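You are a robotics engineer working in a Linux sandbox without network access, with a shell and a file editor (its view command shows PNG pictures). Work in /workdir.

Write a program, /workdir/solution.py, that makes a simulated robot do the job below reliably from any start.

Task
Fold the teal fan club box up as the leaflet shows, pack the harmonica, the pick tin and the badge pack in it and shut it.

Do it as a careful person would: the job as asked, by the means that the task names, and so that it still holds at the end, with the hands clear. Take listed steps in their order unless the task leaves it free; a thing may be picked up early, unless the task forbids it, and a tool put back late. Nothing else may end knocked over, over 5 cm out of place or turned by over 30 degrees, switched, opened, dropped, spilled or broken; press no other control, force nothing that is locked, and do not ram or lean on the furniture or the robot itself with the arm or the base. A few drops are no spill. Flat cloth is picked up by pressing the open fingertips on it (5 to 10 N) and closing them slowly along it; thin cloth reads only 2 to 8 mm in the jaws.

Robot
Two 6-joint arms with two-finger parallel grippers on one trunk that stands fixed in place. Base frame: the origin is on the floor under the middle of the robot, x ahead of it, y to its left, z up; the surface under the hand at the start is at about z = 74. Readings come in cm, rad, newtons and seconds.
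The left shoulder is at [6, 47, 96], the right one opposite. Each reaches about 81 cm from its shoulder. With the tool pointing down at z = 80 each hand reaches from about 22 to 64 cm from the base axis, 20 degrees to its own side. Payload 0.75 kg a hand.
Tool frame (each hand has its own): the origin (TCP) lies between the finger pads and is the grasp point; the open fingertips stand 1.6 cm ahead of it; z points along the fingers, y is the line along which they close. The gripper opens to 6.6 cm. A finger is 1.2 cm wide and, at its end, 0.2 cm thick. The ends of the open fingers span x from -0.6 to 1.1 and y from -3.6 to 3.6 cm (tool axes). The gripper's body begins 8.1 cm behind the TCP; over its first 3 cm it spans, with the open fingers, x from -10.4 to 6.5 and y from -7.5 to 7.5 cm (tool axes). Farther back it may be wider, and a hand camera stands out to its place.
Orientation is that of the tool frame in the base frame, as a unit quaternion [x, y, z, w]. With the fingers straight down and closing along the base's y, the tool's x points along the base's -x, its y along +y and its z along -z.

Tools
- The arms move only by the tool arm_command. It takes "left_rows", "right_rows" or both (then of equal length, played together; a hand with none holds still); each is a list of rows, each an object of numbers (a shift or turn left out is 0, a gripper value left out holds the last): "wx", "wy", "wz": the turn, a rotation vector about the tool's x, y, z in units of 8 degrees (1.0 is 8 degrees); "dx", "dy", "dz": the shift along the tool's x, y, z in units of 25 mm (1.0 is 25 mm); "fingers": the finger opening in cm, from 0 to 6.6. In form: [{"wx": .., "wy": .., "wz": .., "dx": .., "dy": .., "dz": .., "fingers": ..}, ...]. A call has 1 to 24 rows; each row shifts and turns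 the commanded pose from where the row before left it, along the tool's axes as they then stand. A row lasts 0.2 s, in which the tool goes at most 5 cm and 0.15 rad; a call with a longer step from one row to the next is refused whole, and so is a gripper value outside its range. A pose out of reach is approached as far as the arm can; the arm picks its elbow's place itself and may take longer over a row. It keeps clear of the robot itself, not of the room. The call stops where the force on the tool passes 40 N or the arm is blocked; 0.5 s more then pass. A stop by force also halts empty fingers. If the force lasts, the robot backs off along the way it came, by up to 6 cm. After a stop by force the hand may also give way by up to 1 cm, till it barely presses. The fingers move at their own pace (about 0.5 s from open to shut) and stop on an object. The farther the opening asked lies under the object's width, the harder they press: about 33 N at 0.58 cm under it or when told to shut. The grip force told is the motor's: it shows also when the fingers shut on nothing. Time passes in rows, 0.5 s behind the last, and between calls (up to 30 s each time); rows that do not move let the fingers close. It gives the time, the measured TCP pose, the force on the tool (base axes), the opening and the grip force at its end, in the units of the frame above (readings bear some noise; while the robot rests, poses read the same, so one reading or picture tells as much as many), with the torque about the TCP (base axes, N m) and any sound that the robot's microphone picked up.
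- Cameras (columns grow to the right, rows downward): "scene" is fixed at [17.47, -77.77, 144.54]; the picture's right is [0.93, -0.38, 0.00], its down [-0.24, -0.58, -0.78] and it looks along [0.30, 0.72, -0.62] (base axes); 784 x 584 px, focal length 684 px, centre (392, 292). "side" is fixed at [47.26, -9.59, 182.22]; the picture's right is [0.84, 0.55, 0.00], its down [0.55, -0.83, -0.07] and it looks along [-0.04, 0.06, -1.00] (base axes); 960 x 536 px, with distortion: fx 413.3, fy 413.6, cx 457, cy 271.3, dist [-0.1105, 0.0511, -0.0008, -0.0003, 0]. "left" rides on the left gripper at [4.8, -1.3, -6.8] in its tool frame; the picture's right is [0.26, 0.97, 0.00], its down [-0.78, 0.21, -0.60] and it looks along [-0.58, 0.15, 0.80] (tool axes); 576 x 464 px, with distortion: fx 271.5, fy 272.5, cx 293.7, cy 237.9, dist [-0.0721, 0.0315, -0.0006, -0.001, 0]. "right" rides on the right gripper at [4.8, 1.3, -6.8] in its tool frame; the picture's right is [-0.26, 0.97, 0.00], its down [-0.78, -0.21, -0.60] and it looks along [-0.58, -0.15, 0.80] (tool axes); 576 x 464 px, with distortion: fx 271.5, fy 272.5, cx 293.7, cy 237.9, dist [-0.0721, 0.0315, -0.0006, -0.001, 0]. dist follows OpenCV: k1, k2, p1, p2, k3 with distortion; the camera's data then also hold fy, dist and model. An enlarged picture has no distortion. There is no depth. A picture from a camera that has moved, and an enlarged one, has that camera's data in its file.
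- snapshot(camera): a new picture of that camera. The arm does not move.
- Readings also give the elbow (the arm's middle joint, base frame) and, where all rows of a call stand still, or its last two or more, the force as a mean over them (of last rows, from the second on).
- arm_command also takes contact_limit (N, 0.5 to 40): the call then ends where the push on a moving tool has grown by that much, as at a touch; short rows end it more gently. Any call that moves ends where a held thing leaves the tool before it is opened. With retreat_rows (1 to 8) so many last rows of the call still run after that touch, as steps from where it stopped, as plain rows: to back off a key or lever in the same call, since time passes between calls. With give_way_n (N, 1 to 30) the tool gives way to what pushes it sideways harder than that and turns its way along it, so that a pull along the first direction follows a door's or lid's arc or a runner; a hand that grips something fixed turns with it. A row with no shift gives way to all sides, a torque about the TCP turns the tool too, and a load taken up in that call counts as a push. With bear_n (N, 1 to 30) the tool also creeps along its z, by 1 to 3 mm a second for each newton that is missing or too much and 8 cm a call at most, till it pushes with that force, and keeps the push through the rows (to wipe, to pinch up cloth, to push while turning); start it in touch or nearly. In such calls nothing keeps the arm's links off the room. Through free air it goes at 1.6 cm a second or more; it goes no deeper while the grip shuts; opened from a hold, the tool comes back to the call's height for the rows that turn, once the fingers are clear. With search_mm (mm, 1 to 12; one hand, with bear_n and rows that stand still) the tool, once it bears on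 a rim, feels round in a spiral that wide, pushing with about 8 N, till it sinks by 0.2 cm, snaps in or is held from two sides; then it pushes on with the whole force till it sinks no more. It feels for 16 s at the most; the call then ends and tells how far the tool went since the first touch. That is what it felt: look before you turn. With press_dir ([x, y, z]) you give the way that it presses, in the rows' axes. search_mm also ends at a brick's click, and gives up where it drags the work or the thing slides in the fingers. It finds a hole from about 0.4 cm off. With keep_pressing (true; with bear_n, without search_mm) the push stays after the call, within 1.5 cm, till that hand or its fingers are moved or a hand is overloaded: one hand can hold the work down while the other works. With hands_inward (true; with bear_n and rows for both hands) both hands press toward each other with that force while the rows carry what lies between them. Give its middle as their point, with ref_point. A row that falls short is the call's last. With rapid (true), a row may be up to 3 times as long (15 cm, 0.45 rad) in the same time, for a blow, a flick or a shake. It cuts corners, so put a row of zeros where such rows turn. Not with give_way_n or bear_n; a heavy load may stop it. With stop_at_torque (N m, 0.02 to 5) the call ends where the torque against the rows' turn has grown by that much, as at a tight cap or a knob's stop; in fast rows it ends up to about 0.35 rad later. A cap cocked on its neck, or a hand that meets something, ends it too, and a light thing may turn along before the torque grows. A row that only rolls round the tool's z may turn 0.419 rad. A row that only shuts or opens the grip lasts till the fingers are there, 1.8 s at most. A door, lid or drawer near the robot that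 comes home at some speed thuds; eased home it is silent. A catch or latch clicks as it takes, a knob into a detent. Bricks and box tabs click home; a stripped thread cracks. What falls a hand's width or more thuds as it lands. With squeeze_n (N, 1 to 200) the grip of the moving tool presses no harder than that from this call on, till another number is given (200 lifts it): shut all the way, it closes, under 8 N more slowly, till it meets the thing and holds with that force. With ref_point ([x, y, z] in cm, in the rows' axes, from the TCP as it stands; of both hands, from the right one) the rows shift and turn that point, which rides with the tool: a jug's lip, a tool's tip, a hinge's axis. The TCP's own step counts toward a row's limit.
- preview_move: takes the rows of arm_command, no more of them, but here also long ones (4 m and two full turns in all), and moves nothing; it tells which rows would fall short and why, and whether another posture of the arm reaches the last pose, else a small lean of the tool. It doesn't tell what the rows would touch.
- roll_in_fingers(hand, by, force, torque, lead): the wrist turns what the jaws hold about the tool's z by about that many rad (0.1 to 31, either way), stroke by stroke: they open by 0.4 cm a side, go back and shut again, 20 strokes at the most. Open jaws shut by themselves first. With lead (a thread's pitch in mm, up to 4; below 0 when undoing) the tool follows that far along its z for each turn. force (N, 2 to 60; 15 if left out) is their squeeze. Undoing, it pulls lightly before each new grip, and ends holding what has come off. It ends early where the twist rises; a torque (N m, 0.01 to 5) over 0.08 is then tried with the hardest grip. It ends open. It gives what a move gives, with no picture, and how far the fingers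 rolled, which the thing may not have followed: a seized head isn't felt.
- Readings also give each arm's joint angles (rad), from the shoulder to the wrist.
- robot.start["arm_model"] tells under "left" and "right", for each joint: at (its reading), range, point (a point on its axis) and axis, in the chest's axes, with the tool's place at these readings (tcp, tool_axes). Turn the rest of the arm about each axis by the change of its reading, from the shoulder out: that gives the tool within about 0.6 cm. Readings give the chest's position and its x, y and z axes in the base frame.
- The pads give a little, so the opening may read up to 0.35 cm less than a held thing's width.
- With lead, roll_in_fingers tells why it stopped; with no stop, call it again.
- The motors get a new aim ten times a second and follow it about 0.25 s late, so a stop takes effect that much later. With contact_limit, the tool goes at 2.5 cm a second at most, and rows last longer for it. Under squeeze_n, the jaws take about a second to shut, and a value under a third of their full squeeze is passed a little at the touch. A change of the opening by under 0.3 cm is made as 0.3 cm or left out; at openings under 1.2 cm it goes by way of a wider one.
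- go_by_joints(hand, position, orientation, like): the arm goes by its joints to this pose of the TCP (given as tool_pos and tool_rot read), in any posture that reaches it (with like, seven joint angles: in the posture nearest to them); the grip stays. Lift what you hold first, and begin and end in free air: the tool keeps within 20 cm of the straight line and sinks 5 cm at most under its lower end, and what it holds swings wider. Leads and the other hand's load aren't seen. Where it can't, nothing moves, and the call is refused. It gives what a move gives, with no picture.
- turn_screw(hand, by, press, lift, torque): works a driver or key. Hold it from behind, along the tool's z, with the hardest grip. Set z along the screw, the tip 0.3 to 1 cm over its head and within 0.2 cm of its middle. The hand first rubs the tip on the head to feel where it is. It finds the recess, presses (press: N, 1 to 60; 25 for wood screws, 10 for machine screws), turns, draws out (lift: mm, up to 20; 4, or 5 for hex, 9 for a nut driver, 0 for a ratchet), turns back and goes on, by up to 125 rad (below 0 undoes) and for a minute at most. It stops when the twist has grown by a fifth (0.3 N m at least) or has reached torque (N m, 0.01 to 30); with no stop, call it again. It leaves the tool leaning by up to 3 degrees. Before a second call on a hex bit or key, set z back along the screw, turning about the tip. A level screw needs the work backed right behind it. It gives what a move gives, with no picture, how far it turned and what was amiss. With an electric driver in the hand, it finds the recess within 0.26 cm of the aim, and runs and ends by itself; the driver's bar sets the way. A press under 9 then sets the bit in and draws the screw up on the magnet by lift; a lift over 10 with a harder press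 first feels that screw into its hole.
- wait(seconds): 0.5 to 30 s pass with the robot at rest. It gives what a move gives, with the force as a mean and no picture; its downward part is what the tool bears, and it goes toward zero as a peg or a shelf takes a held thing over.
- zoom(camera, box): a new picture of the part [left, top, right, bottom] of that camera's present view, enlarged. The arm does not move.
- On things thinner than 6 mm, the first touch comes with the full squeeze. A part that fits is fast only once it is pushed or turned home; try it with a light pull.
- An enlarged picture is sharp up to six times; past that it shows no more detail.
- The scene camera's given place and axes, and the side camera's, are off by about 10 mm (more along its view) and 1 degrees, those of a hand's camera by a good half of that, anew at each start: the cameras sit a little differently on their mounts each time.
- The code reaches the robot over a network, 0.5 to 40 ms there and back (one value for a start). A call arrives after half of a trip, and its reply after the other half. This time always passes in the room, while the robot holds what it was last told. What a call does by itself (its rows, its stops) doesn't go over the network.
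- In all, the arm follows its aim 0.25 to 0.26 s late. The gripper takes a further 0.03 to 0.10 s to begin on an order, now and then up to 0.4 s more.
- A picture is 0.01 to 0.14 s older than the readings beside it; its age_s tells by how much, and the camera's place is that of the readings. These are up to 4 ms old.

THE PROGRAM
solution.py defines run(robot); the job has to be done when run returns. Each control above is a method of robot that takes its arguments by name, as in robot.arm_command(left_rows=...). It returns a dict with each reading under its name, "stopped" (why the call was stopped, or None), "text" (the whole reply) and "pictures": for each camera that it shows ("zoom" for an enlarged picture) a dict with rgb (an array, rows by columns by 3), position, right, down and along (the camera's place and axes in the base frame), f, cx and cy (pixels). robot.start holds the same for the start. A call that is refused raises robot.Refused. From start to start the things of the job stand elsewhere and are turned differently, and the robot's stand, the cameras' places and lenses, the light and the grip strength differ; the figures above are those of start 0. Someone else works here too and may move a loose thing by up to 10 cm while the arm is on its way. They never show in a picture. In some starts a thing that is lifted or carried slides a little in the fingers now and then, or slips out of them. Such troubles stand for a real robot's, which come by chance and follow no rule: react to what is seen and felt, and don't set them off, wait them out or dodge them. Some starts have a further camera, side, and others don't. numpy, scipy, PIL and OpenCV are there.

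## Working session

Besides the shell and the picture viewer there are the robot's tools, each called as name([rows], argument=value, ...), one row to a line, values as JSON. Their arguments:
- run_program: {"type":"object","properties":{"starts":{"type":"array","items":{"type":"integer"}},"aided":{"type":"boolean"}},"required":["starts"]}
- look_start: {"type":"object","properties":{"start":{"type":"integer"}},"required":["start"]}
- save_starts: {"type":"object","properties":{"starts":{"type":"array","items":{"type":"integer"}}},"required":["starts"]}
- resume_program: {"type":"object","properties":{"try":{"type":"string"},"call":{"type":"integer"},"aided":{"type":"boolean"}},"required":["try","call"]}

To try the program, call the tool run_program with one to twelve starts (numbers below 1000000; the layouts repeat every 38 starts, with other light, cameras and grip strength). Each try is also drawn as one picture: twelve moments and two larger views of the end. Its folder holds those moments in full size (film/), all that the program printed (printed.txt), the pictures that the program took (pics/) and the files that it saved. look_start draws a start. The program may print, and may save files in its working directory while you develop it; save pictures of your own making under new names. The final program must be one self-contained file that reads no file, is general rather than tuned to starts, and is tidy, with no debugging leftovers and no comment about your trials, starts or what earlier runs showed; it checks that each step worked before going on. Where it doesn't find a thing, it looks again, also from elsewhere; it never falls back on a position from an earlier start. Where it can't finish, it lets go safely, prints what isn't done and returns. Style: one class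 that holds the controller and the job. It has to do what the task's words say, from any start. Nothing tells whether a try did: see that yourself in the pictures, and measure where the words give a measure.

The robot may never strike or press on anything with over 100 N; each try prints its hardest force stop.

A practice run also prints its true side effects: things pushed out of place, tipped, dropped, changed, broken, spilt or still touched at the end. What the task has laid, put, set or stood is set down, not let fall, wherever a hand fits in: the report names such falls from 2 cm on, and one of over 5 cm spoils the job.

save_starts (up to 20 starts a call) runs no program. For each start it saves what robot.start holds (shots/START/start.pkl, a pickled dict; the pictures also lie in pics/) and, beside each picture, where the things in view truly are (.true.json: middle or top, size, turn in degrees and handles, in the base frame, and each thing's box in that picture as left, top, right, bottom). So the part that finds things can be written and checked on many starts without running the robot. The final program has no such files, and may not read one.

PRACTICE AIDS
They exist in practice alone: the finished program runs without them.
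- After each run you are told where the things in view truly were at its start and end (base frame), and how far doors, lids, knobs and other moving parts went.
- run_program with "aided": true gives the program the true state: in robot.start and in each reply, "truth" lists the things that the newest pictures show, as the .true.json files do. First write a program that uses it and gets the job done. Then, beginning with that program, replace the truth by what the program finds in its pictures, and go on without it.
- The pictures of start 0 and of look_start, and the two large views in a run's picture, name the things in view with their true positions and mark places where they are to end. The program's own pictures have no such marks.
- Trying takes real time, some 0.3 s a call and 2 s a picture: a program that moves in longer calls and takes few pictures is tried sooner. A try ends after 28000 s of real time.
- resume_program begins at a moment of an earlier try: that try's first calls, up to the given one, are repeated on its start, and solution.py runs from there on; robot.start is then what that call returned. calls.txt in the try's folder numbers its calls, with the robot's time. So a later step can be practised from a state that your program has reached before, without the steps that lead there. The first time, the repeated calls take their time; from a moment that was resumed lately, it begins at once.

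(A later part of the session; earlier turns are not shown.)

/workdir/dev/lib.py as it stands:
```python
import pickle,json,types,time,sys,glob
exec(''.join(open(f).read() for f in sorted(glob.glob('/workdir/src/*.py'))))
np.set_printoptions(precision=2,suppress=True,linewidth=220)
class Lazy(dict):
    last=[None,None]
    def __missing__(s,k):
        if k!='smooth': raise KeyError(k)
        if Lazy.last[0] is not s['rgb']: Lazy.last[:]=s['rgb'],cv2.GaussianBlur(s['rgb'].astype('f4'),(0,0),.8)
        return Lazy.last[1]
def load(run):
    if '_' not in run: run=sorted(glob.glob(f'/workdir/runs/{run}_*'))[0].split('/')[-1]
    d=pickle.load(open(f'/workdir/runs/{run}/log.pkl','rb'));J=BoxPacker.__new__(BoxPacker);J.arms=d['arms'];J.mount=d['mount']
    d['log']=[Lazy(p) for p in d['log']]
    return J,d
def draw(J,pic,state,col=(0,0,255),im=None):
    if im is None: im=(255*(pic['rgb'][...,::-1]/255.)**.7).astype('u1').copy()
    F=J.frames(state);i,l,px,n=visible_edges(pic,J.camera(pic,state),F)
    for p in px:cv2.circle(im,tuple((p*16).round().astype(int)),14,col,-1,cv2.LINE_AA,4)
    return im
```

```bash
cd /workdir && cat src/b_core.py
```

```text
# Layout of the estimate: box (x, y, yaw), fold angles, joint and camera-mount errors of each
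# arm, errors of the fixed cameras, and the jitter of the newest picture.
BOX, FOLDS = slice(0, 3), slice(3, 17)
ERRORS = {"left": slice(17, 29), "right": slice(29, 41), "scene": slice(41, 47), "side": slice(47, 53)}
JITTER = slice(53, 59)
ARM_SPREAD = [0.015, 0.015, 0.015, 0.05, 0.05, 0.05] + [0.45] * 3 + [0.01] * 3
FIXED_SPREAD = [1.2, 1.2, 2.0, 0.018, 0.018, 0.018]
JITTER_SPREAD = np.array([0.04] * 3 + [0.002] * 3)
CREEP = 1.5  # how far a raised fold may have moved by itself since it was last seen
JOINTS = [0, 1, 3, 4, 5, 6]
STIFFNESS = np.array([60, 240, 260, 70, 300, 30])  # of the joints, N m per rad
# Silhouette of a finger in the tool frame (y from its inner tip), as straight pieces.
FINGER_LINES = np.array([[(1.32, 1.34, -0.9), (0.8, 0.2, 1.67)], [(0.55, 0.01, 1.67), (-0.17, 0.0, 1.67)],
                         [(-0.17, 0.0, 1.67), (-1.11, 0.26, -0.9)]])


class BoxPacker:
    def __init__(self, robot):
        self.robot = robot
        self.reading = robot.start
        self.arms = {}
        for hand in HANDS:
            model = robot.start["arm_model"][hand]
            self.arms[hand] = {
                "rest": np.array(model["at"])[JOINTS],
                "range": np.array(model["range"])[JOINTS],
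                "points": np.array(model["point"])[JOINTS] + robot.start["chest position"],
                "axes": np.array([unit(model["axis"][k]) for k in JOINTS]),
                "tool": frame(Rotation.from_matrix(np.transpose(model["tool_axes"])).as_matrix(),
                              np.add(model["tcp"], robot.start["chest position"]))}
        self.mount = {hand: inverse(self.read_pose(hand)) @ read_picture(robot.start["pictures"][hand])["pose"]
                      for hand in HANDS}
        self.command = {hand: self.read_pose(hand) for hand in HANDS}
        self.aim = {hand: self.read_joints(hand) for hand in HANDS}
        self.slack = {hand: np.zeros(6) for hand in HANDS}
        self.learnt = {hand: np.zeros((2, 6)) for hand in HANDS}
        self.fixed_cameras = [name for name in ("scene", "side") if name in robot.start["pictures"]]
        self.holding = dict.fromkeys(HANDS)
        self.wood = {name: wood_colour(read_picture(data)) for name, data in robot.start["pictures"].items()}
        self.gifts = {}  # where each was last seen
        self.fetched_at = None  # the left hand's pose as it took the gift that it carries
        self.ground = 0.0  # height of a fingertip that bears on the card
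        self.clicks = 0
        self.state = np.zeros(59)
        self.state[BOX] = 40, -12, 0
        self.cover = np.diag(np.square([3, 3, 4] + [0.3] * 14 + ARM_SPREAD * 2 + FIXED_SPREAD * 2 + [1] * 6))

    # ------------------------------------------------------------ kinematics

    def read_pose(self, hand):
        return frame(Rotation.from_quat(self.reading[hand + "_tool_rot"]).as_matrix(),
                     self.reading[hand + "_tool_pos"])

    def read_joints(self, hand):
        return np.array(self.reading[hand + "_joint angles"])[JOINTS]

    def forward(self, hand, joints):
        """Tool pose and Jacobian at these joint angles."""
        arm, chain, points, axes = self.arms[hand], np.eye(4), [], []
        for point, axis, angle in zip(arm["points"], arm["axes"], joints - arm["rest"]):
            points.append(carry(chain, point))
            axes.append(chain[:3, :3] @ axis)
            chain = chain @ about(point, turn(axis * angle))
        tool = chain @ arm["tool"]
        return tool, np.hstack([np.cross(axes, tool[:3, 3] - points), axes]).T

    def solve(self, hand, pose, seed):
        """Joint angles near seed that reach pose, or None."""
        joints = seed.copy()
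        for _ in range(30):
            tool, jacobian = self.forward(hand, joints)
            miss = np.r_[pose[:3, 3] - tool[:3, 3], rotvec(pose[:3, :3] @ tool[:3, :3].T)]
            if abs(miss[:3]).max() < 0.002 and abs(miss[3:]).max() < 1e-4:
                return joints
            step = np.linalg.lstsq(jacobian, miss, rcond=None)[0]
            joints += step * min(1, 0.4 / abs(step).max())
            joints[2] = max(joints[2], 0.2)
        return None

    def joint_errors(self, hand):
        return self.state[ERRORS[hand]][:6]

    def tool(self, hand):
        """Where the tool truly is."""
        joints = self.read_joints(hand)
        return (self.forward(hand, joints + self.joint_errors(hand))[0] @ inverse(self.forward(hand, joints)[0])
                @ self.read_pose(hand))

    def posture(self, hand, pose):
        """True joint angles for pose with the elbow up and the wrist unflipped, or None if out of range."""
        arm = self.arms[hand]
        wrist = carry(pose, [0, 0, -20]) - arm["points"][1]
        home = arm["points"][4] - arm["points"][1]
        swing = np.radians(wrap(np.degrees(np.arctan2(wrist[1], wrist[0]) - np.arctan2(home[1], home[0]))))
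        seed = np.array([arm["rest"][0] + swing * arm["axes"][0, 2], 0.6, 1.2, 0, 1.3, 0])
        start = self.forward(hand, seed)[0]
        seed[5] += np.radians(wrap(lean_and_spin(pose[:3, :3])[1] - lean_and_spin(start[:3, :3])[1])) \
            * np.sign(arm["axes"][5, 2])
        joints = self.solve(hand, pose, seed)
        if joints is None:
            return None
        joints[5] = np.radians(wrap(np.degrees(joints[5])))
        return joints if self.in_range(hand, joints, 0.12) and joints[2] > 0.4 else None

    def reaches(self, hand, pose):
        return (carry(pose, BODY)[:, ::2] > STAND).any(1).all() and self.posture(hand, pose) is not None

    def in_range(self, hand, joints, margin):
        low, high = self.arms[hand]["range"].T
        return ((joints - self.joint_errors(hand) > low + margin) & (joints - self.joint_errors(hand) < high - margin)).all()

    # ------------------------------------------------------------ motion

    def hear(self, reading):
        self.reading = reading
        self.clicks += sum(line.count("click") for line in reading["text"].splitlines() if line.startswith("heard"))

    def dwell(self, seconds=8):
        """A crease takes its set while it is held."""
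        self.hear(self.robot.wait(seconds=seconds))

    def play(self, rows, **options):
        """Send rows ({hand: list}) in calls of at most 24."""
        count = max(map(len, rows.values()))
        for first in range(0, count, 24):
            part = {hand + "_rows": (some + [{"dx": 0}] * (count - len(some)))[first:first + 24]
                    for hand, some in rows.items()}
            self.hear(self.robot.arm_command(**part, **options))
            if self.reading["stopped"]:
                self.after_stop()
                return False
            for shift, angle in re.findall(r"short by ([\d.]+) cm and ([\d.]+) rad", self.reading["text"]):
                if float(shift) > 1 or float(angle) > 0.12:
                    raise Hitch("a pose was out of reach")
        return True

    def after_stop(self):
        """A stop makes both arms hold where they are: take note, and let a hand that pins the box bear on again."""
        holding, self.holding, why = self.holding, dict.fromkeys(HANDS), self.reading["stopped"]
        for hand in HANDS:
            self.aim[hand], self.slack[hand] = self.read_joints(hand), np.zeros(6)
            self.command[hand] = self.forward(hand, self.aim[hand] + self.softness(hand, self.aim[hand]).mean(0))[0]
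        for hand, hold in holding.items():
            if hold:
                self.pin(hand, *hold)
        self.reading["stopped"] = why

    def rows_to(self, hand, joints):
        """Rows that take the commanded pose to these read joint angles."""
        goal, rows = self.forward(hand, joints)[0], []
        whole = inverse(self.command[hand]) @ goal
        count = int(max(np.linalg.norm(whole[:3, 3]) / 4.9, np.linalg.norm(rotvec(whole[:3, :3])) / 0.148)) + 1
        for left in range(count, 0, -1):
            rest = inverse(self.command[hand]) @ goal
            shift, spin = rest[:3, 3] / left, rotvec(rest[:3, :3]) / left
            rows.append(dict(zip(("dx", "dy", "dz", "wx", "wy", "wz"), map(float, np.r_[shift / 2.5, np.degrees(spin) / 8]))))
            self.command[hand] = self.command[hand] @ twist(np.r_[shift, spin])
        return rows

    def stretch(self, hand, point, lean, spin, seed):
        """True joint angles near seed for a pose; out of reach, the tool leans out, the more so in free air."""
        away = unit((point - self.arms[hand]["points"][0])[:2])
        for extra in range(0, 31 if point[2] > TABLE + 9 else 5):
            joints = self.solve(hand, frame(attitude(lean + extra * away, spin), point), seed)
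            if joints is not None and self.in_range(hand, joints, 0.03):
                return joints
        raise Hitch(f"the {hand} hand cannot reach {np.round(point, 1)}")

    def trace(self, hand, poses, pace):
        """True joint angles, one set a row, along straight lines through poses."""
        joints = self.aim[hand] + self.joint_errors(hand)
        last, track = self.forward(hand, joints)[0], []
        for pose in poses:
            (lean_a, spin_a), (lean_b, spin_b) = lean_and_spin(last[:3, :3]), lean_and_spin(pose[:3, :3])
            spin = wrap(spin_b - spin_a)
            limit = self.arms[hand]["range"][5, 1]
            end = self.posture(hand, pose)
            if end is not None and abs(end[5] - joints[5] - np.radians(spin) * np.sign(self.arms[hand]["axes"][5, 2])) > limit:
                spin -= 360 * np.sign(spin)
            swing = np.radians(np.hypot(np.linalg.norm(lean_b - lean_a), spin))
            count = int(max(np.linalg.norm(pose[:3, 3] - last[:3, 3]) / pace, swing / min(0.13, 0.08 * pace))) + 1
            for share in np.arange(1, count + 1) / count:
                joints = self.stretch(hand, last[:3, 3] + share * (pose[:3, 3] - last[:3, 3]),
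                                      lean_a + share * (lean_b - lean_a), spin_a + share * spin, joints)
                track.append(joints)
            last = pose
        return track

    def softness(self, hand, joints):
        """The lead that each joint needs over its aim while it turns down, and while it turns up."""
        wrist = carry(self.forward(hand, joints)[0], [0, 0, -14]) - self.arms[hand]["points"][1]
        load = np.hypot(*wrist[:2]) / 50
        sag = np.radians([0, -1.0 * load, -0.45, 0, -0.05, 0])
        drag = np.radians([0.16, 0.35 + 0.45 * load, 0.36, 0.12, 0.18, 0.15])
        return np.array([sag - drag, sag + drag]) + self.learnt[hand]

    def rows_at(self, hand, joints, force=np.zeros(3)):
        """Rows to these read joint angles, led for friction and for a force (N, base axes) to be exerted."""
        self.aim[hand] = joints
        low, high = self.softness(hand, joints)
        lead = (low + high + self.slack[hand] * (high - low)) / 2
        lead += self.forward(hand, joints)[1][:3].T @ force / 100 / STIFFNESS
        return self.rows_to(hand, joints + lead)

    def rows_for(self, hand, poses, pace=3.0, fingers=None, force=np.zeros(3), firm=False):
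        """Rows through true poses.  If firm, the shoulder's friction is never counted on to help with the force."""
        rows = []
        for joints in self.trace(hand, poses, pace):
            joints = joints - self.joint_errors(hand)
            self.slack[hand] = np.clip(self.slack[hand] + (joints - self.aim[hand]) / np.radians(0.12), -1, 1)
            if firm:
                self.slack[hand][1] = 1
            rows += self.rows_at(hand, joints, force)
        if fingers is not None:
            rows[0]["fingers"] = float(fingers)
        return rows

    def move(self, hand, poses, pace=3.0, fingers=None, rest=0, press=0, push=(0, 0), firm=False, may_stop=False,
             **options):
        """Go through poses, bearing down with press newtons and along u, v with push."""
        self.holding[hand] = None
        for _ in range(5):
            rows = self.rows_for(hand, poses, pace, fingers, self.box()[:3, :3] @ [*push, -press], firm)
            if self.play({hand: rows + [{"dx": 0}] * rest}, **options):
                return True
            if "left the tool" not in self.reading["stopped"] or self.fetched_at is not None:
                break
            gaps = [np.linalg.norm((pose - self.tool(hand))[:3] * (10, 10, 10, 1)) for pose in poses]
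            poses = poses[int(np.argmin(gaps)):]
        if not may_stop:
            raise Hitch(f"the {hand} hand was stopped")
        return False

    def pin(self, hand, pose, press):
        if not self.move(hand, [pose], 0.5, rest=1, press=press, may_stop=True):
            press *= 0.7
            self.move(hand, [pose], 0.5, rest=1, press=press)
        self.holding[hand] = pose, press

    def lag(self, hand):
        """From the TCP to its aim, in base axes."""
        return self.forward(hand, self.aim[hand])[0][:3, 3] - self.read_pose(hand)[:3, 3]

    def settle(self, hand, tolerance=0.1):
        """In free air, work off what friction has left between the tool and its aim."""
        for _ in range(4):
            if np.linalg.norm(self.lag(hand)) < tolerance:
                break
            miss = self.aim[hand] - self.read_joints(hand)
            self.learnt[hand] += 0.8 * miss * [self.slack[hand] == -1, self.slack[hand] == 1]
            self.learnt[hand] = np.clip(self.learnt[hand], -0.02, 0.02)
            self.slack[hand] = np.where(abs(miss) > 0.001, np.sign(miss), self.slack[hand])
            self.play({hand: self.rows_at(hand, self.aim[hand]) + [{"dx": 0}]})

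    def synchronise(self, hand):
        """In free air, make the robot's commanded pose a known one."""
        self.aim[hand], self.slack[hand] = self.read_joints(hand), np.zeros(6)
        self.learnt[hand] = np.zeros((2, 6))
        pose = self.forward(hand, self.aim[hand] + self.softness(hand, self.aim[hand]).mean(0))[0]
        self.hear(self.robot.go_by_joints(hand=hand, position=pose[:3, 3].tolist(),
                                          orientation=Rotation.from_matrix(pose[:3, :3]).as_quat().tolist()))
        self.command[hand] = pose

    def grip(self, hand, opening, rows=3, **options):
        self.play({hand: [{"fingers": float(opening)}] * rows}, **options)

    def width(self, hand):
        return self.reading[hand + "_grip_width"]

    def load(self, hand):
        """The downward push that the motors tell, their friction included."""
        return self.reading[hand + "_ft_force"][2]

    def squeeze(self, hand):
        return self.reading[hand + "_grasp_force"]

    # ------------------------------------------------------------ the estimate

    def box(self, state=None):
        x, y, yaw = (self.state if state is None else state)[BOX]
        return frame(rot(Z, yaw), (x, y, TABLE + HALF))

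    def fold(self, name):
        return self.state[3 + CREASES.index(name)]

    def frames(self, state=None):
        state = self.state if state is None else state
        return panel_frames(self.box(state), state[FOLDS])

    def forget(self, index, spread, value=None):
        """Widen one entry of the estimate, after something may have moved it."""
        self.cover[index, index] += spread ** 2
        if value is not None:
            self.state[index] = value

    def expect(self, name, angle, spread):
        k = 3 + CREASES.index(name)
        self.cover[k], self.cover[:, k] = 0, 0
        self.forget(k, spread, angle)

    def doubt(self, name):
        k = 3 + CREASES.index(name)
        return np.sqrt(self.cover[k, k])

    def loosen_box(self, shift, yaw):
        for index, spread in enumerate((shift, shift, yaw)):
            self.forget(index, spread)

    def camera(self, picture, state=None):
        """Where the camera of this picture truly was."""
        state = self.state if state is None else state
        name, pose = picture["camera"], picture["pose"]
        errors = state[ERRORS[name]]
        if name in HANDS:
            joints = picture["joints"]
            pose = self.forward(name, joints + errors[:6])[0] @ inverse(self.forward(name, joints)[0]) @ pose
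        return pose @ twist(errors[-6:])

    def label(self, name, data):
        picture = dict(read_picture(data), camera=name)
        if name in HANDS:
            picture["joints"] = self.read_joints(name)
        return picture

    def snap(self, name):
        return self.label(name, self.robot.snapshot(camera=name)["pictures"][name])

    def slopes(self, picture, state, points, normals, panels):
        """Derivatives, by the state, of where points on the panels fall along the pixel normals."""
        pose = self.camera(picture, state) @ twist(state[JITTER])
        here = project(picture, pose, points)
        pull = np.column_stack([((project(picture, pose, points + 1e-3 * axis) - here) * normals).sum(1) / 1e-3
                                for axis in np.eye(3)])
        moment = np.cross(points, pull)
        slopes, frames = np.zeros((len(points), len(state))), self.frames(state)
        slopes[:, :2] = pull[:, :2]
        slopes[:, 2] = np.radians(np.cross(points - frames[0, :3, 3], pull)[:, 2])
        for k, name in enumerate(CREASES):
            point, axis = carry(frames[k + 1], PANELS[name][1]), frames[k + 1, :3, :3] @ PANELS[name][2]
            slopes[:, 3 + k] = np.radians(np.cross(points - point, pull) @ axis) * CARRIES[k, panels]
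        for k in np.r_[ERRORS[picture["camera"]], JITTER]:
            nudged = state.copy()
            nudged[k] += 1e-5
            change = (self.camera(picture, nudged) @ twist(nudged[JITTER]) @ inverse(pose) - np.eye(4)) / 1e-5
            slopes[:, k] = -pull @ change[:3, 3] - moment @ change[(2, 0, 1), (1, 2, 0)]
        return slopes

    def fit(self, picture, prior, cover, state, wanted):
        """Refine state on the wanted edges.  Gives the state and its covariance."""
        trust = np.linalg.inv(cover)
        for shrink in (1, 0.7, 0.45, 0.3, 0.18, 0.1, 0, 0):
            index, local, pixels, normals = visible_edges(
                picture, self.camera(picture, state) @ twist(state[JITTER]), self.frames(state), wanted)
            if len(index) < 12:
                return prior, cover
            panels = EDGE_PANEL[index]

            def placed(guess):
                own = self.frames(guess)[panels]
                return np.einsum("nij,nj->ni", own[:, :3, :3], local) + own[:, :3, 3]

            slopes = self.slopes(picture, state, placed(state), normals, panels)
            width = np.sqrt(np.einsum("ni,ij,nj->n", slopes, cover, slopes))
            reach = np.maximum(3.0, shrink * np.minimum(50, 2.2 * width))
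            found, offset = match_outline(picture, pixels, normals, reach)
            found &= abs(offset - slopes @ (prior - state)) < 3.5 * width + 2
            if found.sum() < 12:
                return prior, cover
            goal = pixels + offset[:, None] * normals
            for sharpness in (3, 5, 8):
                scale = np.maximum(0.7, reach / sharpness)
                pose = self.camera(picture, state) @ twist(state[JITTER])
                miss = ((project(picture, pose, placed(state)) - goal) * normals).sum(1)
                weight = found / (1 + (miss / scale) ** 2) / (2 * scale) ** 2
                total = trust + slopes.T @ (slopes * weight[:, None])
                state = state - np.linalg.solve(total, slopes.T @ (weight * miss) + trust @ (state - prior))
        return state, np.linalg.inv(total)

    def search_folds(self, picture, pose, state, group, spreads, wanted):
        """The angles of a group of creases that the picture bears out best; None if it leaves them open."""
        entries, step = np.add(group, 3), 1.0 + len(group)
        choices = np.array(list(itertools.product(*(np.arange(max(-12, middle - 3 * spread), min(130, middle + 3 * spread), step)
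                                                    for middle, spread in zip(state[entries], spreads)))))
        votes, guess = -0.5 * (((choices - state[entries]) / spreads) ** 2).sum(1), state.copy()
        for k, angles in enumerate(choices):
            guess[entries] = angles
            votes[k] += edge_votes(picture, *visible_edges(picture, pose, self.frames(guess), wanted)[2:])
        best = choices[votes.argmax()]
        rival = votes[abs(choices - best).max(1) > 9].max(initial=0)
        return best if votes.max() > max(4 * len(group) ** 2, rival + 2.5) else None

    def track(self, picture, search, heeded):
        """Fit the estimate to the edges of the heeded panels.  Gives how the picture agrees with each panel."""
        prior, cover = self.state.copy(), self.cover.copy()
        prior[JITTER], cover[JITTER], cover[:, JITTER] = 0, 0, 0
        cover[JITTER, JITTER] = np.diag(JITTER_SPREAD ** 2)
        spread = np.sqrt(np.diag(cover)[FOLDS])
        doubtful = spread > 5

        def known():
            return (heeded & ~CARRIES[doubtful].any(0))[EDGE_PANEL]

        state, new_cover = self.fit(picture, prior, cover, prior, known())
        pose = self.camera(picture, state) @ twist(state[JITTER])
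        found_one = False
        for k, name in enumerate(CREASES):
            if not search or not doubtful[k] or CARRIES[:k, k + 1][doubtful[:k]].any():
                continue
            group = [k] + [n for n in range(k + 1, len(CREASES)) if doubtful[n] and CREASES[n] == SEARCHED_WITH.get(name)]
            doubtful[group] = False
            angles = self.search_folds(picture, pose, state, group, spread[group], known() & CARRIES[k][EDGE_PANEL])
            doubtful[group] = angles is None
            if not doubtful[k]:
                state, found_one, entries = state.copy(), True, np.add(group, 3)
                state[entries] = prior[entries] = angles
                cover[entries], cover[:, entries] = 0, 0
                cover[entries, entries] = 3 ** 2
        if found_one:
            state, new_cover = self.fit(picture, prior, cover, state, known())
        self.state, self.cover = state, new_cover
        return agreement(picture, self.camera(picture) @ twist(state[JITTER]), self.frames(), known())

    def correct(self, picture, search=True):
        """Correct the estimate by a picture, allowing for a shifted box and for bent panels.  False if nothing fits."""
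        for k in 3 + np.flatnonzero(CARRIES[self.state[FOLDS] > 10].any(0)[1:]):
            self.cover[k, k] = max(self.cover[k, k], CREEP ** 2)
        state, cover, outcomes = self.state, self.cover, []
        for shift in (0, 1.2, 3):
            heeded, cost = np.ones(len(NAMES), bool), 3 * shift
            while True:
                self.state, self.cover = state.copy(), cover.copy()
                self.loosen_box(shift, 2.5 * shift)
                shown, belied = self.track(picture, search, heeded)
                against, bent = belied.sum() + cost, belied > 5 + shown
                if against < 6 + 0.3 * shown.sum() and not outcomes and heeded.all():
                    return True
                if against < 8 + 0.5 * shown.sum():
                    outcomes.append((shown.sum() - against, self.state, self.cover))
                if not bent.any() or not heeded.all():
                    break
                heeded, cost = ~bent, cost + 0.4 * belied[bent].sum()
        _, self.state, self.cover = max(outcomes, key=lambda outcome: outcome[0], default=(0, state, cover))
        return bool(outcomes)

    def sight_fingers(self, picture):
        """Correct the hand camera's mount from where the open fingers show in its picture."""
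        hand = picture["camera"]
        shares = np.linspace(0.15, 0.85, 6)[:, None, None]
        way = np.tile(FINGER_LINES[:, 1] - FINGER_LINES[:, 0], (6, 1))
        points = (FINGER_LINES[:, 0] + shares * way[:3]).reshape(-1, 3) + [0, self.reading[hand + "_grip_width"] / 2, 0]
        points, way = np.vstack([points, points * (1, -1, 1)]), np.vstack([way, way * (1, -1, 1)])
        columns = np.r_[ERRORS[hand]][6:]
        prior, trust = self.state.copy(), np.linalg.inv(self.cover)

        def pixels_of(places, errors):
            return project(picture, self.mount[hand] @ twist(errors), places)

        state = prior.copy()
        for reach in (12, 8, 5, 3, 3):
            pixels = pixels_of(points, state[columns])
            normals = (pixels_of(points + 0.01 * way, state[columns]) - pixels)[:, ::-1] * (-1, 1)
            normals *= (np.sign(points[:, 1]) / np.linalg.norm(normals, axis=1))[:, None]
            steps = np.arange(-reach - 6, reach + 6.01, 0.5)
            green = colours_at(picture, pixels[:, None] + steps[None, :, None] * normals[:, None])[..., 1]
            offset, score = best_peak(np.gradient(gaussian_filter1d(green, 1.0, axis=1), axis=1),
                                      np.roll(green, -4, 1) > 1.5 * np.roll(green, 4, 1), steps, reach)
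            if (score > 1).mean() < 0.7:
                return False
            slopes = np.zeros((len(points), len(state)))
            slopes[:, columns] = np.column_stack([((pixels_of(points, state[columns] + 1e-5 * nudge) - pixels)
                                                   * normals).sum(1) / 1e-5 for nudge in np.eye(6)])
            weight = (score > 1) / (1 + (2 * offset / reach) ** 2) / 2.5 ** 2
            total = trust + slopes.T @ (slopes * weight[:, None])
            state = state + np.linalg.solve(total, slopes.T @ (weight * offset) - trust @ (state - prior))
        self.state, self.cover = state, np.linalg.inv(total)
        return True

    def place(self, point, lean=(0, 0), spin=0, part=(0.25, 0, TIP)):
        """The TCP pose that brings a part of the tool to a point; point, lean and spin are in the box frame."""
        return self.box() @ frame(attitude(lean, spin), point) @ frame(origin=np.negative(part))

    def locate_box(self, pictures, yaws):
        """Find the box, folded as estimated, anywhere on the table."""
        corners = [carry(pose, np.column_stack([PANELS[name][3], np.zeros(len(PANELS[name][3]))]))
                   for name, pose in zip(NAMES, panel_frames(np.eye(4), self.state[FOLDS]))]
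        maps = [(teal_evidence(from_above(picture, self.camera(picture), TABLE)),
                 self.box()[:3, 3] - self.camera(picture)[:3, 3]) for picture in pictures]
        scores = np.array([sum(silhouette_score(evidence, corners, view, yaw) for evidence, view in maps) for yaw in yaws])
        best, row, column = np.unravel_index(scores.argmax(), scores.shape)
        self.cover[BOX], self.cover[:, BOX] = 0, 0
        self.state[BOX] = *MAP_XY[row, column], yaws[best]
        self.loosen_box(2.5, 4)
```

```bash
cd /workdir && python3 - <<'E'
import sys;sys.path.insert(0,'/workdir/dev')
from lib import *
import glob,re
for r in sorted(glob.glob('runs/069_*')):
    J,d=load(r.split('/')[-1])
    L=[p for p in d['log'] if p.get('truth') and 'top' in p['truth']]
    out=[];last=None
    for p in L:
        t=tuple(round(p['truth'][k]['now']) for k in ('front','top','inner'))
        if t[1]>70 and t!=last: out.append(f"{p['call']}:{t[0]}/{t[1]}/{t[2]}");last=t
    print(r[5:],' '.join(out))
E
sed -n 1,400p src/a_geom.py
```

```text
"""Fold the teal mailer box as its leaflet shows, pack the three gifts and shut the lid.

Lengths are in cm and fold angles in degrees.  The box frame has its origin in the middle
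of the floor panel: u points to the far side, v to the front wall, w up.
"""
import itertools
import re

import cv2
import numpy as np
from scipy.ndimage import gaussian_filter1d
from scipy.spatial.transform import Rotation

TABLE = 74.0
HALF = 0.15  # half the card's thickness
HANDS = ("left", "right")
OPEN = 6.6
TIP = 1.6  # the fingertips' lead over the TCP
DOWN = np.diag([-1.0, 1.0, -1.0])
X, Y, Z = np.eye(3)
SIGN = {"far": 1, "near": -1, "front": 1, "back": -1}
SIDES = ("near", "far")
STAND = 20.0, 84.0  # the robot's stand lies nearer than this x and lower than this z
BODY = np.array([(-10.4, 0, -8.1), (-10.4, 0, -13), (6.5, 0, -5.8), (0, -7.5, -8.1), (0, 7.5, -8.1)])
# Size of each gift; its place in the box (u, v, yaw); and its tilt as it is set down there, which
# keeps the fingers off the walls and the wrist within reach.
GIFTS = {"harmonica": ((10.2, 2.7, 1.9), (-0.5, -5.0, 180), 32),
         "pick tin": ((6.2, 4.6, 1.9), (-2.9, 1.8, 90), 5),
         "badge pack": ((8.5, 5.0, 2.0), (3.3, 1.7, 90), -10)}
BOARD = 0.9  # thickness of the board that the gifts lie on


class Trouble(Exception):
    """A step could not be done."""


class Hitch(Trouble):
    """Something went otherwise than planned; the step may be tried again."""


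# ---------------------------------------------------------------- geometry

def unit(v):
    v = np.asarray(v, float)
    return v / np.linalg.norm(v)


def turn(vector):
    """Rotation matrix of a rotation vector in radians."""
    return cv2.Rodrigues(np.asarray(vector, float))[0]


def rot(axis, degrees):
    return turn(unit(axis) * np.radians(degrees))


def rotvec(matrix):
    return Rotation.from_matrix(matrix).as_rotvec()


def frame(rotation=np.eye(3), origin=(0, 0, 0)):
    pose = np.eye(4)
    pose[:3, :3], pose[:3, 3] = rotation, origin
    return pose


def about(point, rotation):
    return frame(rotation, point - rotation @ point)


def inverse(pose):
    return frame(pose[:3, :3].T, -pose[:3, :3].T @ pose[:3, 3])


def carry(pose, points):
    return np.asarray(points, float) @ pose[:3, :3].T + pose[:3, 3]


def twist(six):
    return frame(turn(six[3:]), six[:3])


def polar(degrees):
    return np.array([np.cos(np.radians(degrees)), np.sin(np.radians(degrees))])


def wrap(degrees):
    return (degrees + 180) % 360 - 180


def within(polygon, points):
    a, b = polygon, np.roll(polygon, -1, 0)
    x, y = points[:, :1], points[:, 1:2]
    cut = (b[:, 0] - a[:, 0]) * (y - a[:, 1]) / (b[:, 1] - a[:, 1] + 1e-12) + a[:, 0]
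    return (((a[:, 1] > y) != (b[:, 1] > y)) & (x < cut)).sum(1) % 2 == 1


def attitude(lean, spin):
    """Tool axes: fingers down, spun about the vertical, then leant so that they point along lean."""
    return turn(np.radians([lean[1], -lean[0], 0])) @ rot(Z, spin) @ DOWN


def lean_and_spin(rotation):
    along = rotation[:, 2]
    size = np.hypot(*along[:2])
    lean = along[:2] / max(size, 1e-9) * np.degrees(np.arctan2(size, -along[2]))
    upright = turn(np.radians([-lean[1], lean[0], 0])) @ rotation
    return lean, np.degrees(np.arctan2(-upright[0, 1], upright[1, 1]))


# ---------------------------------------------------------------- the blank

def make_panels():
    """Name -> (parent, point on the crease, crease axis, anticlockwise outline when flat)."""
    def mirrored(half):
        return half + [(-u, v) for u, v in half[::-1]]

    panels = {
        "floor": (None, (0, 0), (1, 0), mirrored([(8.15, -8.66), (8.15, 8.66)])),
        "front": ("floor", (0, 8.66), (1, 0), mirrored([(8.15, 8.66), (8.15, 13.66)])),
        "top": ("front", (0, 13.66), (1, 0), mirrored([(7.82, 13.66), (7.82, 14.32)])),
        "inner": ("top", (0, 14.32), (1, 0), mirrored(
            [(7.82, 14.32), (7.57, 19.1), (6.15, 19.1), (5.95, 19.4), (2.95, 19.4), (2.75, 19.1)])),
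        "back": ("floor", (0, -8.66), (-1, 0), mirrored([(8.15, -13.66), (8.15, -8.66)])),
        "lid": ("back", (0, -13.66), (-1, 0), mirrored([(7.82, -29.8), (7.82, -13.66)])),
        "flap": ("lid", (0, -29.8), (-1, 0), mirrored([(6.05, -33.95), (7.2, -29.8)])),
    }
    for name, sign in (("near", -1), ("far", 1)):
        parts = {
            "": ("floor", (8.15, 0), (0, -sign), [(8.15, -8.33), (13.15, -8.33), (13.15, 8.33), (8.15, 8.33)]),
            " front ear": (name, (0, 8.33), (1, 0),
                           [(8.45, 8.33), (12.98, 8.33), (12.98, 12.15), (12.0, 14.26), (8.45, 14.26)]),
            " back ear": (name, (0, -8.33), (-1, 0),
                          [(8.45, -14.14), (11.98, -14.14), (12.98, -12.1), (12.98, -8.33), (8.45, -8.33)]),
            " wing": ("lid", (7.82, 0), (0, -sign), [(7.82, -29.1), (11.87, -27.6), (11.87, -18.8), (10.92, -16.95),
                                                     (9.83, -15.47), (8.85, -14.68), (7.82, -14.27)]),
        }
        for part, (parent, (u, v), axis, outline) in parts.items():
            panels[name + part] = (parent, (sign * u, v), axis, [(sign * a, b) for a, b in outline][::sign])
    return {name: (parent, np.array([*point, 0.0]), np.array([*axis, 0.0]), np.array(outline, float))
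            for name, (parent, point, axis, outline) in panels.items()}


PANELS = make_panels()
NAMES = list(PANELS)
CREASES = NAMES[1:]
SEARCHED_WITH = {"front": "inner", "back": "lid"}
SLOTS = [np.array([(u + a * 1.8, 8.0 + b * 0.21) for a, b in ((-1, -1), (-1, 1), (1, 1), (1, -1))])
         for u in (-4.45, 4.45)]


def carried_by(crease, panel):
    return panel is not None and (panel == crease or carried_by(crease, PANELS[panel][0]))


CARRIES = np.array([[carried_by(crease, panel) for panel in NAMES] for crease in CREASES])


def springback(angle):
    """The angle at which a crease comes to rest after being bent that far."""
    return max(0, 0.6 * (angle - 15))


def panel_frames(box, angles):
    frames = {"floor": box}
    for name, angle in zip(CREASES, angles):
        parent, point, axis, _ = PANELS[name]
        frames[name] = frames[parent] @ about(point, rot(axis, angle))
    return np.array([frames[name] for name in NAMES])


def make_edges(step=0.5):
    """Points along all cut edges: panel number, place on the flat blank, direction."""
    outlines = [(k, PANELS[name][3]) for k, name in enumerate(NAMES)] + [(0, slot) for slot in SLOTS]
    panel, place, way = [], [], []
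    for k, outline in outlines:
        for a, b in zip(outline, np.roll(outline, -1, 0)):
            count = int(np.linalg.norm(b - a) / step)
            for share in (np.arange(count) + 0.5) / max(count, 1):
                point, along = a + share * (b - a), unit(b - a)
                beyond = (point + 0.05 * np.array([along[1], -along[0]]))[None]
                crease = any(within(other, beyond)[0] for _, other in outlines[:len(NAMES)])
                in_slot = any(within(slot, beyond)[0] for slot in SLOTS)
                panel.append((k, crease and not in_slot))
                place.append([*point, 0])
                way.append([*along, 0])
    return np.array(panel)[:, 0], np.array(panel)[:, 1] == 1, np.array(place), np.array(way)


EDGE_PANEL, EDGE_IS_CREASE, EDGE_PLACE, EDGE_WAY = make_edges()


def first_hit(frames, eye, rays):
    """How far along each ray the first panel lies, and its number (-1 for none)."""
    depth, which = np.full(len(rays), np.inf), np.full(len(rays), -1)
    for k, pose in enumerate(frames):
        start, way = carry(inverse(pose), eye), rays @ pose[:3, :3]
        for face in (-HALF, HALF):
            reach = (face - start[2]) / np.where(abs(way[:, 2]) < 1e-9, 1e-9, way[:, 2])
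            spot = (start + reach[:, None] * way)[:, :2]
            hit = (reach > 0) & (reach < depth) & within(PANELS[NAMES[k]][3], spot)
            if k == 0:
                hit &= ~within(SLOTS[0], spot) & ~within(SLOTS[1], spot)
            depth[hit], which[hit] = reach[hit], k
    return depth, which


# ---------------------------------------------------------------- pictures

def read_picture(data):
    axes = np.column_stack([data["right"], data["down"], data["along"]])
    return {"rgb": data["rgb"],
            "smooth": cv2.GaussianBlur(data["rgb"].astype("f4"), (0, 0), 0.8),
            "pose": frame(Rotation.from_matrix(axes).as_matrix(), data["position"]),
            "lens": np.array([[data["f"], 0, data["cx"] - 0.5], [0, data.get("fy", data["f"]), data["cy"] - 0.5],
                              [0, 0, 1.0]]),
            "dist": np.array(data.get("dist", np.zeros(5)), float)}


def project(picture, pose, points):
    """Pixels of base-frame points for a camera at pose; far outside the picture for points behind it."""
    local = carry(inverse(pose), points)
    depth = np.maximum(local[..., 2], 1e-3)
    x, y = np.clip(local[..., 0] / depth, -3, 3), np.clip(local[..., 1] / depth, -3, 3)
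    k1, k2, p1, p2, k3 = picture["dist"]
    r = x * x + y * y
    gain = 1 + r * (k1 + r * (k2 + r * k3))
    bent = np.stack([x * gain + 2 * p1 * x * y + p2 * (r + 2 * x * x),
                     y * gain + p1 * (r + 2 * y * y) + 2 * p2 * x * y], -1)
    return np.where(local[..., 2:] > 1, bent * np.diag(picture["lens"])[:2] + picture["lens"][:2, 2], -1e4)


def rays_of(picture, pose, pixels):
    flat = cv2.undistortPoints(np.asarray(pixels, float).reshape(-1, 1, 2), picture["lens"], picture["dist"])
    return np.column_stack([flat.reshape(-1, 2), np.ones(len(flat))]) @ pose[:3, :3].T


def in_view(picture, pixels, margin=3):
    height, width = picture["rgb"].shape[:2]
    return ((pixels > margin) & (pixels < (width - 1 - margin, height - 1 - margin))).all(-1)


def colours_at(picture, pixels):
    return cv2.remap(picture["smooth"], pixels[..., 0].astype("f4"), pixels[..., 1].astype("f4"), cv2.INTER_LINEAR)


def tealness(colours):
    return (colours[..., 1] - colours[..., 0]) / (colours[..., 1] + colours[..., 0] + 12)


def visible_edges(picture, pose, frames, wanted=True):
    """Where the camera sees a teal face end: edge number, point in its panel, pixel, outward normal."""
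    own = frames[EDGE_PANEL]

    def placed(local):
        return np.einsum("nij,nj->ni", own[:, :3, :3], local) + own[:, :3, 3]

    def pixels_of(local):
        return project(picture, pose, placed(local))

    middle = pixels_of(EDGE_PLACE)
    normal = (pixels_of(EDGE_PLACE + 0.05 * EDGE_WAY) - middle)[:, ::-1] * (1, -1)
    normal /= np.linalg.norm(normal, axis=1)[:, None] + 1e-9
    normal *= np.sign(((pixels_of(EDGE_PLACE + 0.05 * np.cross(EDGE_WAY, Z)) - middle) * normal).sum(1))[:, None]
    face = np.sign(((pose[:3, 3] - own[:, :3, 3]) * own[:, :3, 2]).sum(1))
    cut_width = 2 * ((pixels_of(EDGE_PLACE - HALF * face[:, None] * Z) - middle) * normal).sum(1)
    face = np.where(EDGE_IS_CREASE & (cut_width > 0), -face, face)
    cut_width = np.where(EDGE_IS_CREASE, 0, np.maximum(cut_width, 0))
    local = EDGE_PLACE + HALF * face[:, None] * Z
    pixels = pixels_of(local)
    index = np.flatnonzero(in_view(picture, pixels) & normal.any(1) & wanted)
    if len(index):
        beyond = pixels[index] + (cut_width[index, None] + 1) * normal[index]
        depth, behind = first_hit(frames, pose[:3, 3], rays_of(picture, pose, beyond))
        free = depth > carry(inverse(pose), placed(local)[index])[:, 2] + 0.8
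        index = index[free & ((behind < 0) | (cut_width[index] > 1.5))]
    return index, local[index], pixels[index], normal[index]


def best_peak(strength, allowed, steps, reach):
    """For each row, the offset of the strongest allowed peak (nearer ones are favoured) and its height."""
    peak = (strength >= np.roll(strength, 1, 1)) & (strength > np.roll(strength, -1, 1))
    score = np.where(peak & allowed & (abs(steps) <= reach), strength * np.exp(-0.5 * (steps / reach) ** 2), 0)
    rows, k = np.arange(len(score)), np.clip(score.argmax(1), 1, len(steps) - 2)
    a, b, c = strength[rows, k - 1], strength[rows, k], strength[rows, k + 1]
    return steps[k] + 0.25 * (a - c) / np.minimum(a - 2 * b + c, -1e-6), score.max(1)


def match_outline(picture, pixels, normals, reach):
    """Search along each normal for the end of the teal: found, offset."""
    steps = np.arange(-np.max(reach) - 6, np.max(reach) + 6.01, 0.5)
    colours = colours_at(picture, pixels[:, None] + steps[None, :, None] * normals[:, None])
    red, teal = colours[..., 0], tealness(colours)
    inside, red_inside = np.roll(teal, 4, 1), np.roll(red, 4, 1)
    tan_outside = np.max([(np.roll(teal, -k, 1) < 0.5 * inside) & (np.roll(red, -k, 1) > 1.05 * red_inside)
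                          for k in (2, 4, 7)], 0)
    fall = np.gradient(gaussian_filter1d(red - colours[..., 1], 1.0, axis=1), axis=1)
    offset, score = best_peak(fall, (inside > 0.1) & tan_outside, steps, np.reshape(reach, (-1, 1)))
    return score > 1, offset


def edge_votes(picture, pixels, normals):
    """How well the picture bears out these edges."""
    if len(pixels) == 0:
        return 0
    found = match_outline(picture, pixels, normals, 4.0)[0]
    inside = colours_at(picture, (pixels - 5 * normals)[None])[0]
    return np.where(found, 1, -0.3 * (tealness(inside) > 0.1) - (tealness(inside) < -0.06) * (inside[:, 0] > 70)).sum()


def agreement(picture, pose, frames, wanted):
    """For each panel, how many of the wanted edge points the picture shows, and how many it belies."""
    index, _, pixels, normals = visible_edges(picture, pose, frames, wanted)
    if len(index) == 0:
        return np.zeros((2, len(NAMES)))
    found = match_outline(picture, pixels, normals, 3.0)[0]
    inside, outside = (teal_evidence(colours_at(picture, (pixels + k * normals)[None])[0]) for k in (-4, 8))
    bare = first_hit(frames, pose[:3, 3], rays_of(picture, pose, pixels + 8 * normals))[1] < 0
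    belied = ~found & ((inside < 0) | (inside + outside == 2) & bare)
    return np.array([np.bincount(EDGE_PANEL[index], counted, len(NAMES)) for counted in (found, belied)])


MAP_ORIGIN, MAP_CELL, MAP_SHAPE = np.array([0.0, -80.0]), 0.5, (200, 280)
MAP_XY = MAP_ORIGIN + MAP_CELL * np.dstack(np.meshgrid(*map(np.arange, MAP_SHAPE), indexing="ij"))


def from_above(picture, pose, height, places=MAP_XY):
    """The picture's colours on a level grid; black where it shows nothing."""
    points = np.dstack([places, np.full(places.shape[:2], height)])
    return colours_at(picture, project(picture, pose, points))


def teal_evidence(colours):
    """1 for the card's teal, -1 for anything else that is bright, 0 for the robot and for shade."""
    teal = tealness(colours)
    return (teal > 0.12) * 1.0 - ((teal < -0.04) & (colours[..., 0] > 60))


def silhouette_score(evidence, corners, view, yaw):
    """For each cell of a map, how well the box fits there; corners are its panels', view is the line of sight."""
    half = 90
    mask = np.zeros((2 * half + 1,) * 2, "u1")
    for panel in corners:
        turned = panel @ rot(Z, yaw).T
        cells = (turned - turned[:, 2:] * view / view[2])[:, :2] / MAP_CELL + half
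        cv2.fillPoly(mask, [np.round(cells[:, ::-1]).astype("i4")], 1)
    template = 2.0 * mask - cv2.dilate(mask, np.ones((13, 13), "u1"))
    return cv2.filter2D(evidence, -1, template / mask.sum(), borderType=cv2.BORDER_CONSTANT)


def chroma(colours):
    """Log ratios of red to green and of green to blue."""
    return -np.diff(np.log(colours + 4), axis=-1)


def wood_colour(picture):
    colours = picture["smooth"]
    return np.median(colours[(tealness(colours) < -0.04) & (colours[..., 0] > 70)], 0)


def gift_evidence(name, colours, wood):
    """1 for a gift's colours, -1 for others, 0 for what may hide them: the fingers, deep shade and glare."""
    red, yellow = np.moveaxis(chroma(colours) - chroma(wood), -1, 0)
    light = colours.max(-1) / wood.max()
    if name == "pick tin":
        own = (red > 0.32) & (yellow < -0.1)
    elif name == "badge pack":
        own = (yellow > 0.2) & (abs(red) < 0.3)
    else:
        own = (yellow < -0.2) & (abs(red + 0.22) < 0.13) & (light > 0.5) | (abs(red - 0.35) < 0.17) & (abs(yellow + 0.1) < 0.15)
    unsure = (light < 0.3) | (colours[..., 1] > 1.35 * wood[1]) & (name == "badge pack")
    return np.where(own & (light > 0.2), 1.0, unsure - 1.0)


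def is_ground(colours, wood):
    """Where a picture shows the table, the board or the card."""
    wooden = (abs(chroma(colours) - chroma(wood)) < 0.15).all(-1) & (colours.max(-1) > 0.5 * wood.max())
    return wooden | (tealness(colours) > 0.12)


def gift_corners(name, place):
    """The corners, lower four first, of a gift that lies at place (x, y, z of its underside, yaw)."""
    corners = [(a / 2, b / 2, c) for c in (0, 1) for a, b in ((-1, -1), (1, -1), (1, 1), (-1, 1))]
    return carry(frame(rot(Z, place[3]), place[:3]), np.multiply(corners, GIFTS[name][0]))


def covered(evidence, pixels):
    """The evidence within the convex hull of these pixels."""
    mask = np.zeros(evidence.shape, "u1")
    cv2.fillConvexPoly(mask, cv2.convexHull(np.round(16 * np.clip(pixels, -2000, 2000)).astype("i4")), 1, shift=4)
    return evidence[mask > 0]


def climb(score, start, steps):
    """Go from start to where score is highest, by ever smaller steps."""
    place = np.array(start, float)
    for size in (1, 1, 1, 0.5, 0.5, 0.25, 0.25, 0.25, 0.12, 0.12, 0.06):
        for step in np.multiply(steps, size):
            place = max((place, place + step, place - step), key=score)
    return placeTraceback (most recent call last):
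  File "<stdin>", line 9, in <module>
  File "<stdin>", line 9, in <genexpr>
KeyError: 'inner'
```

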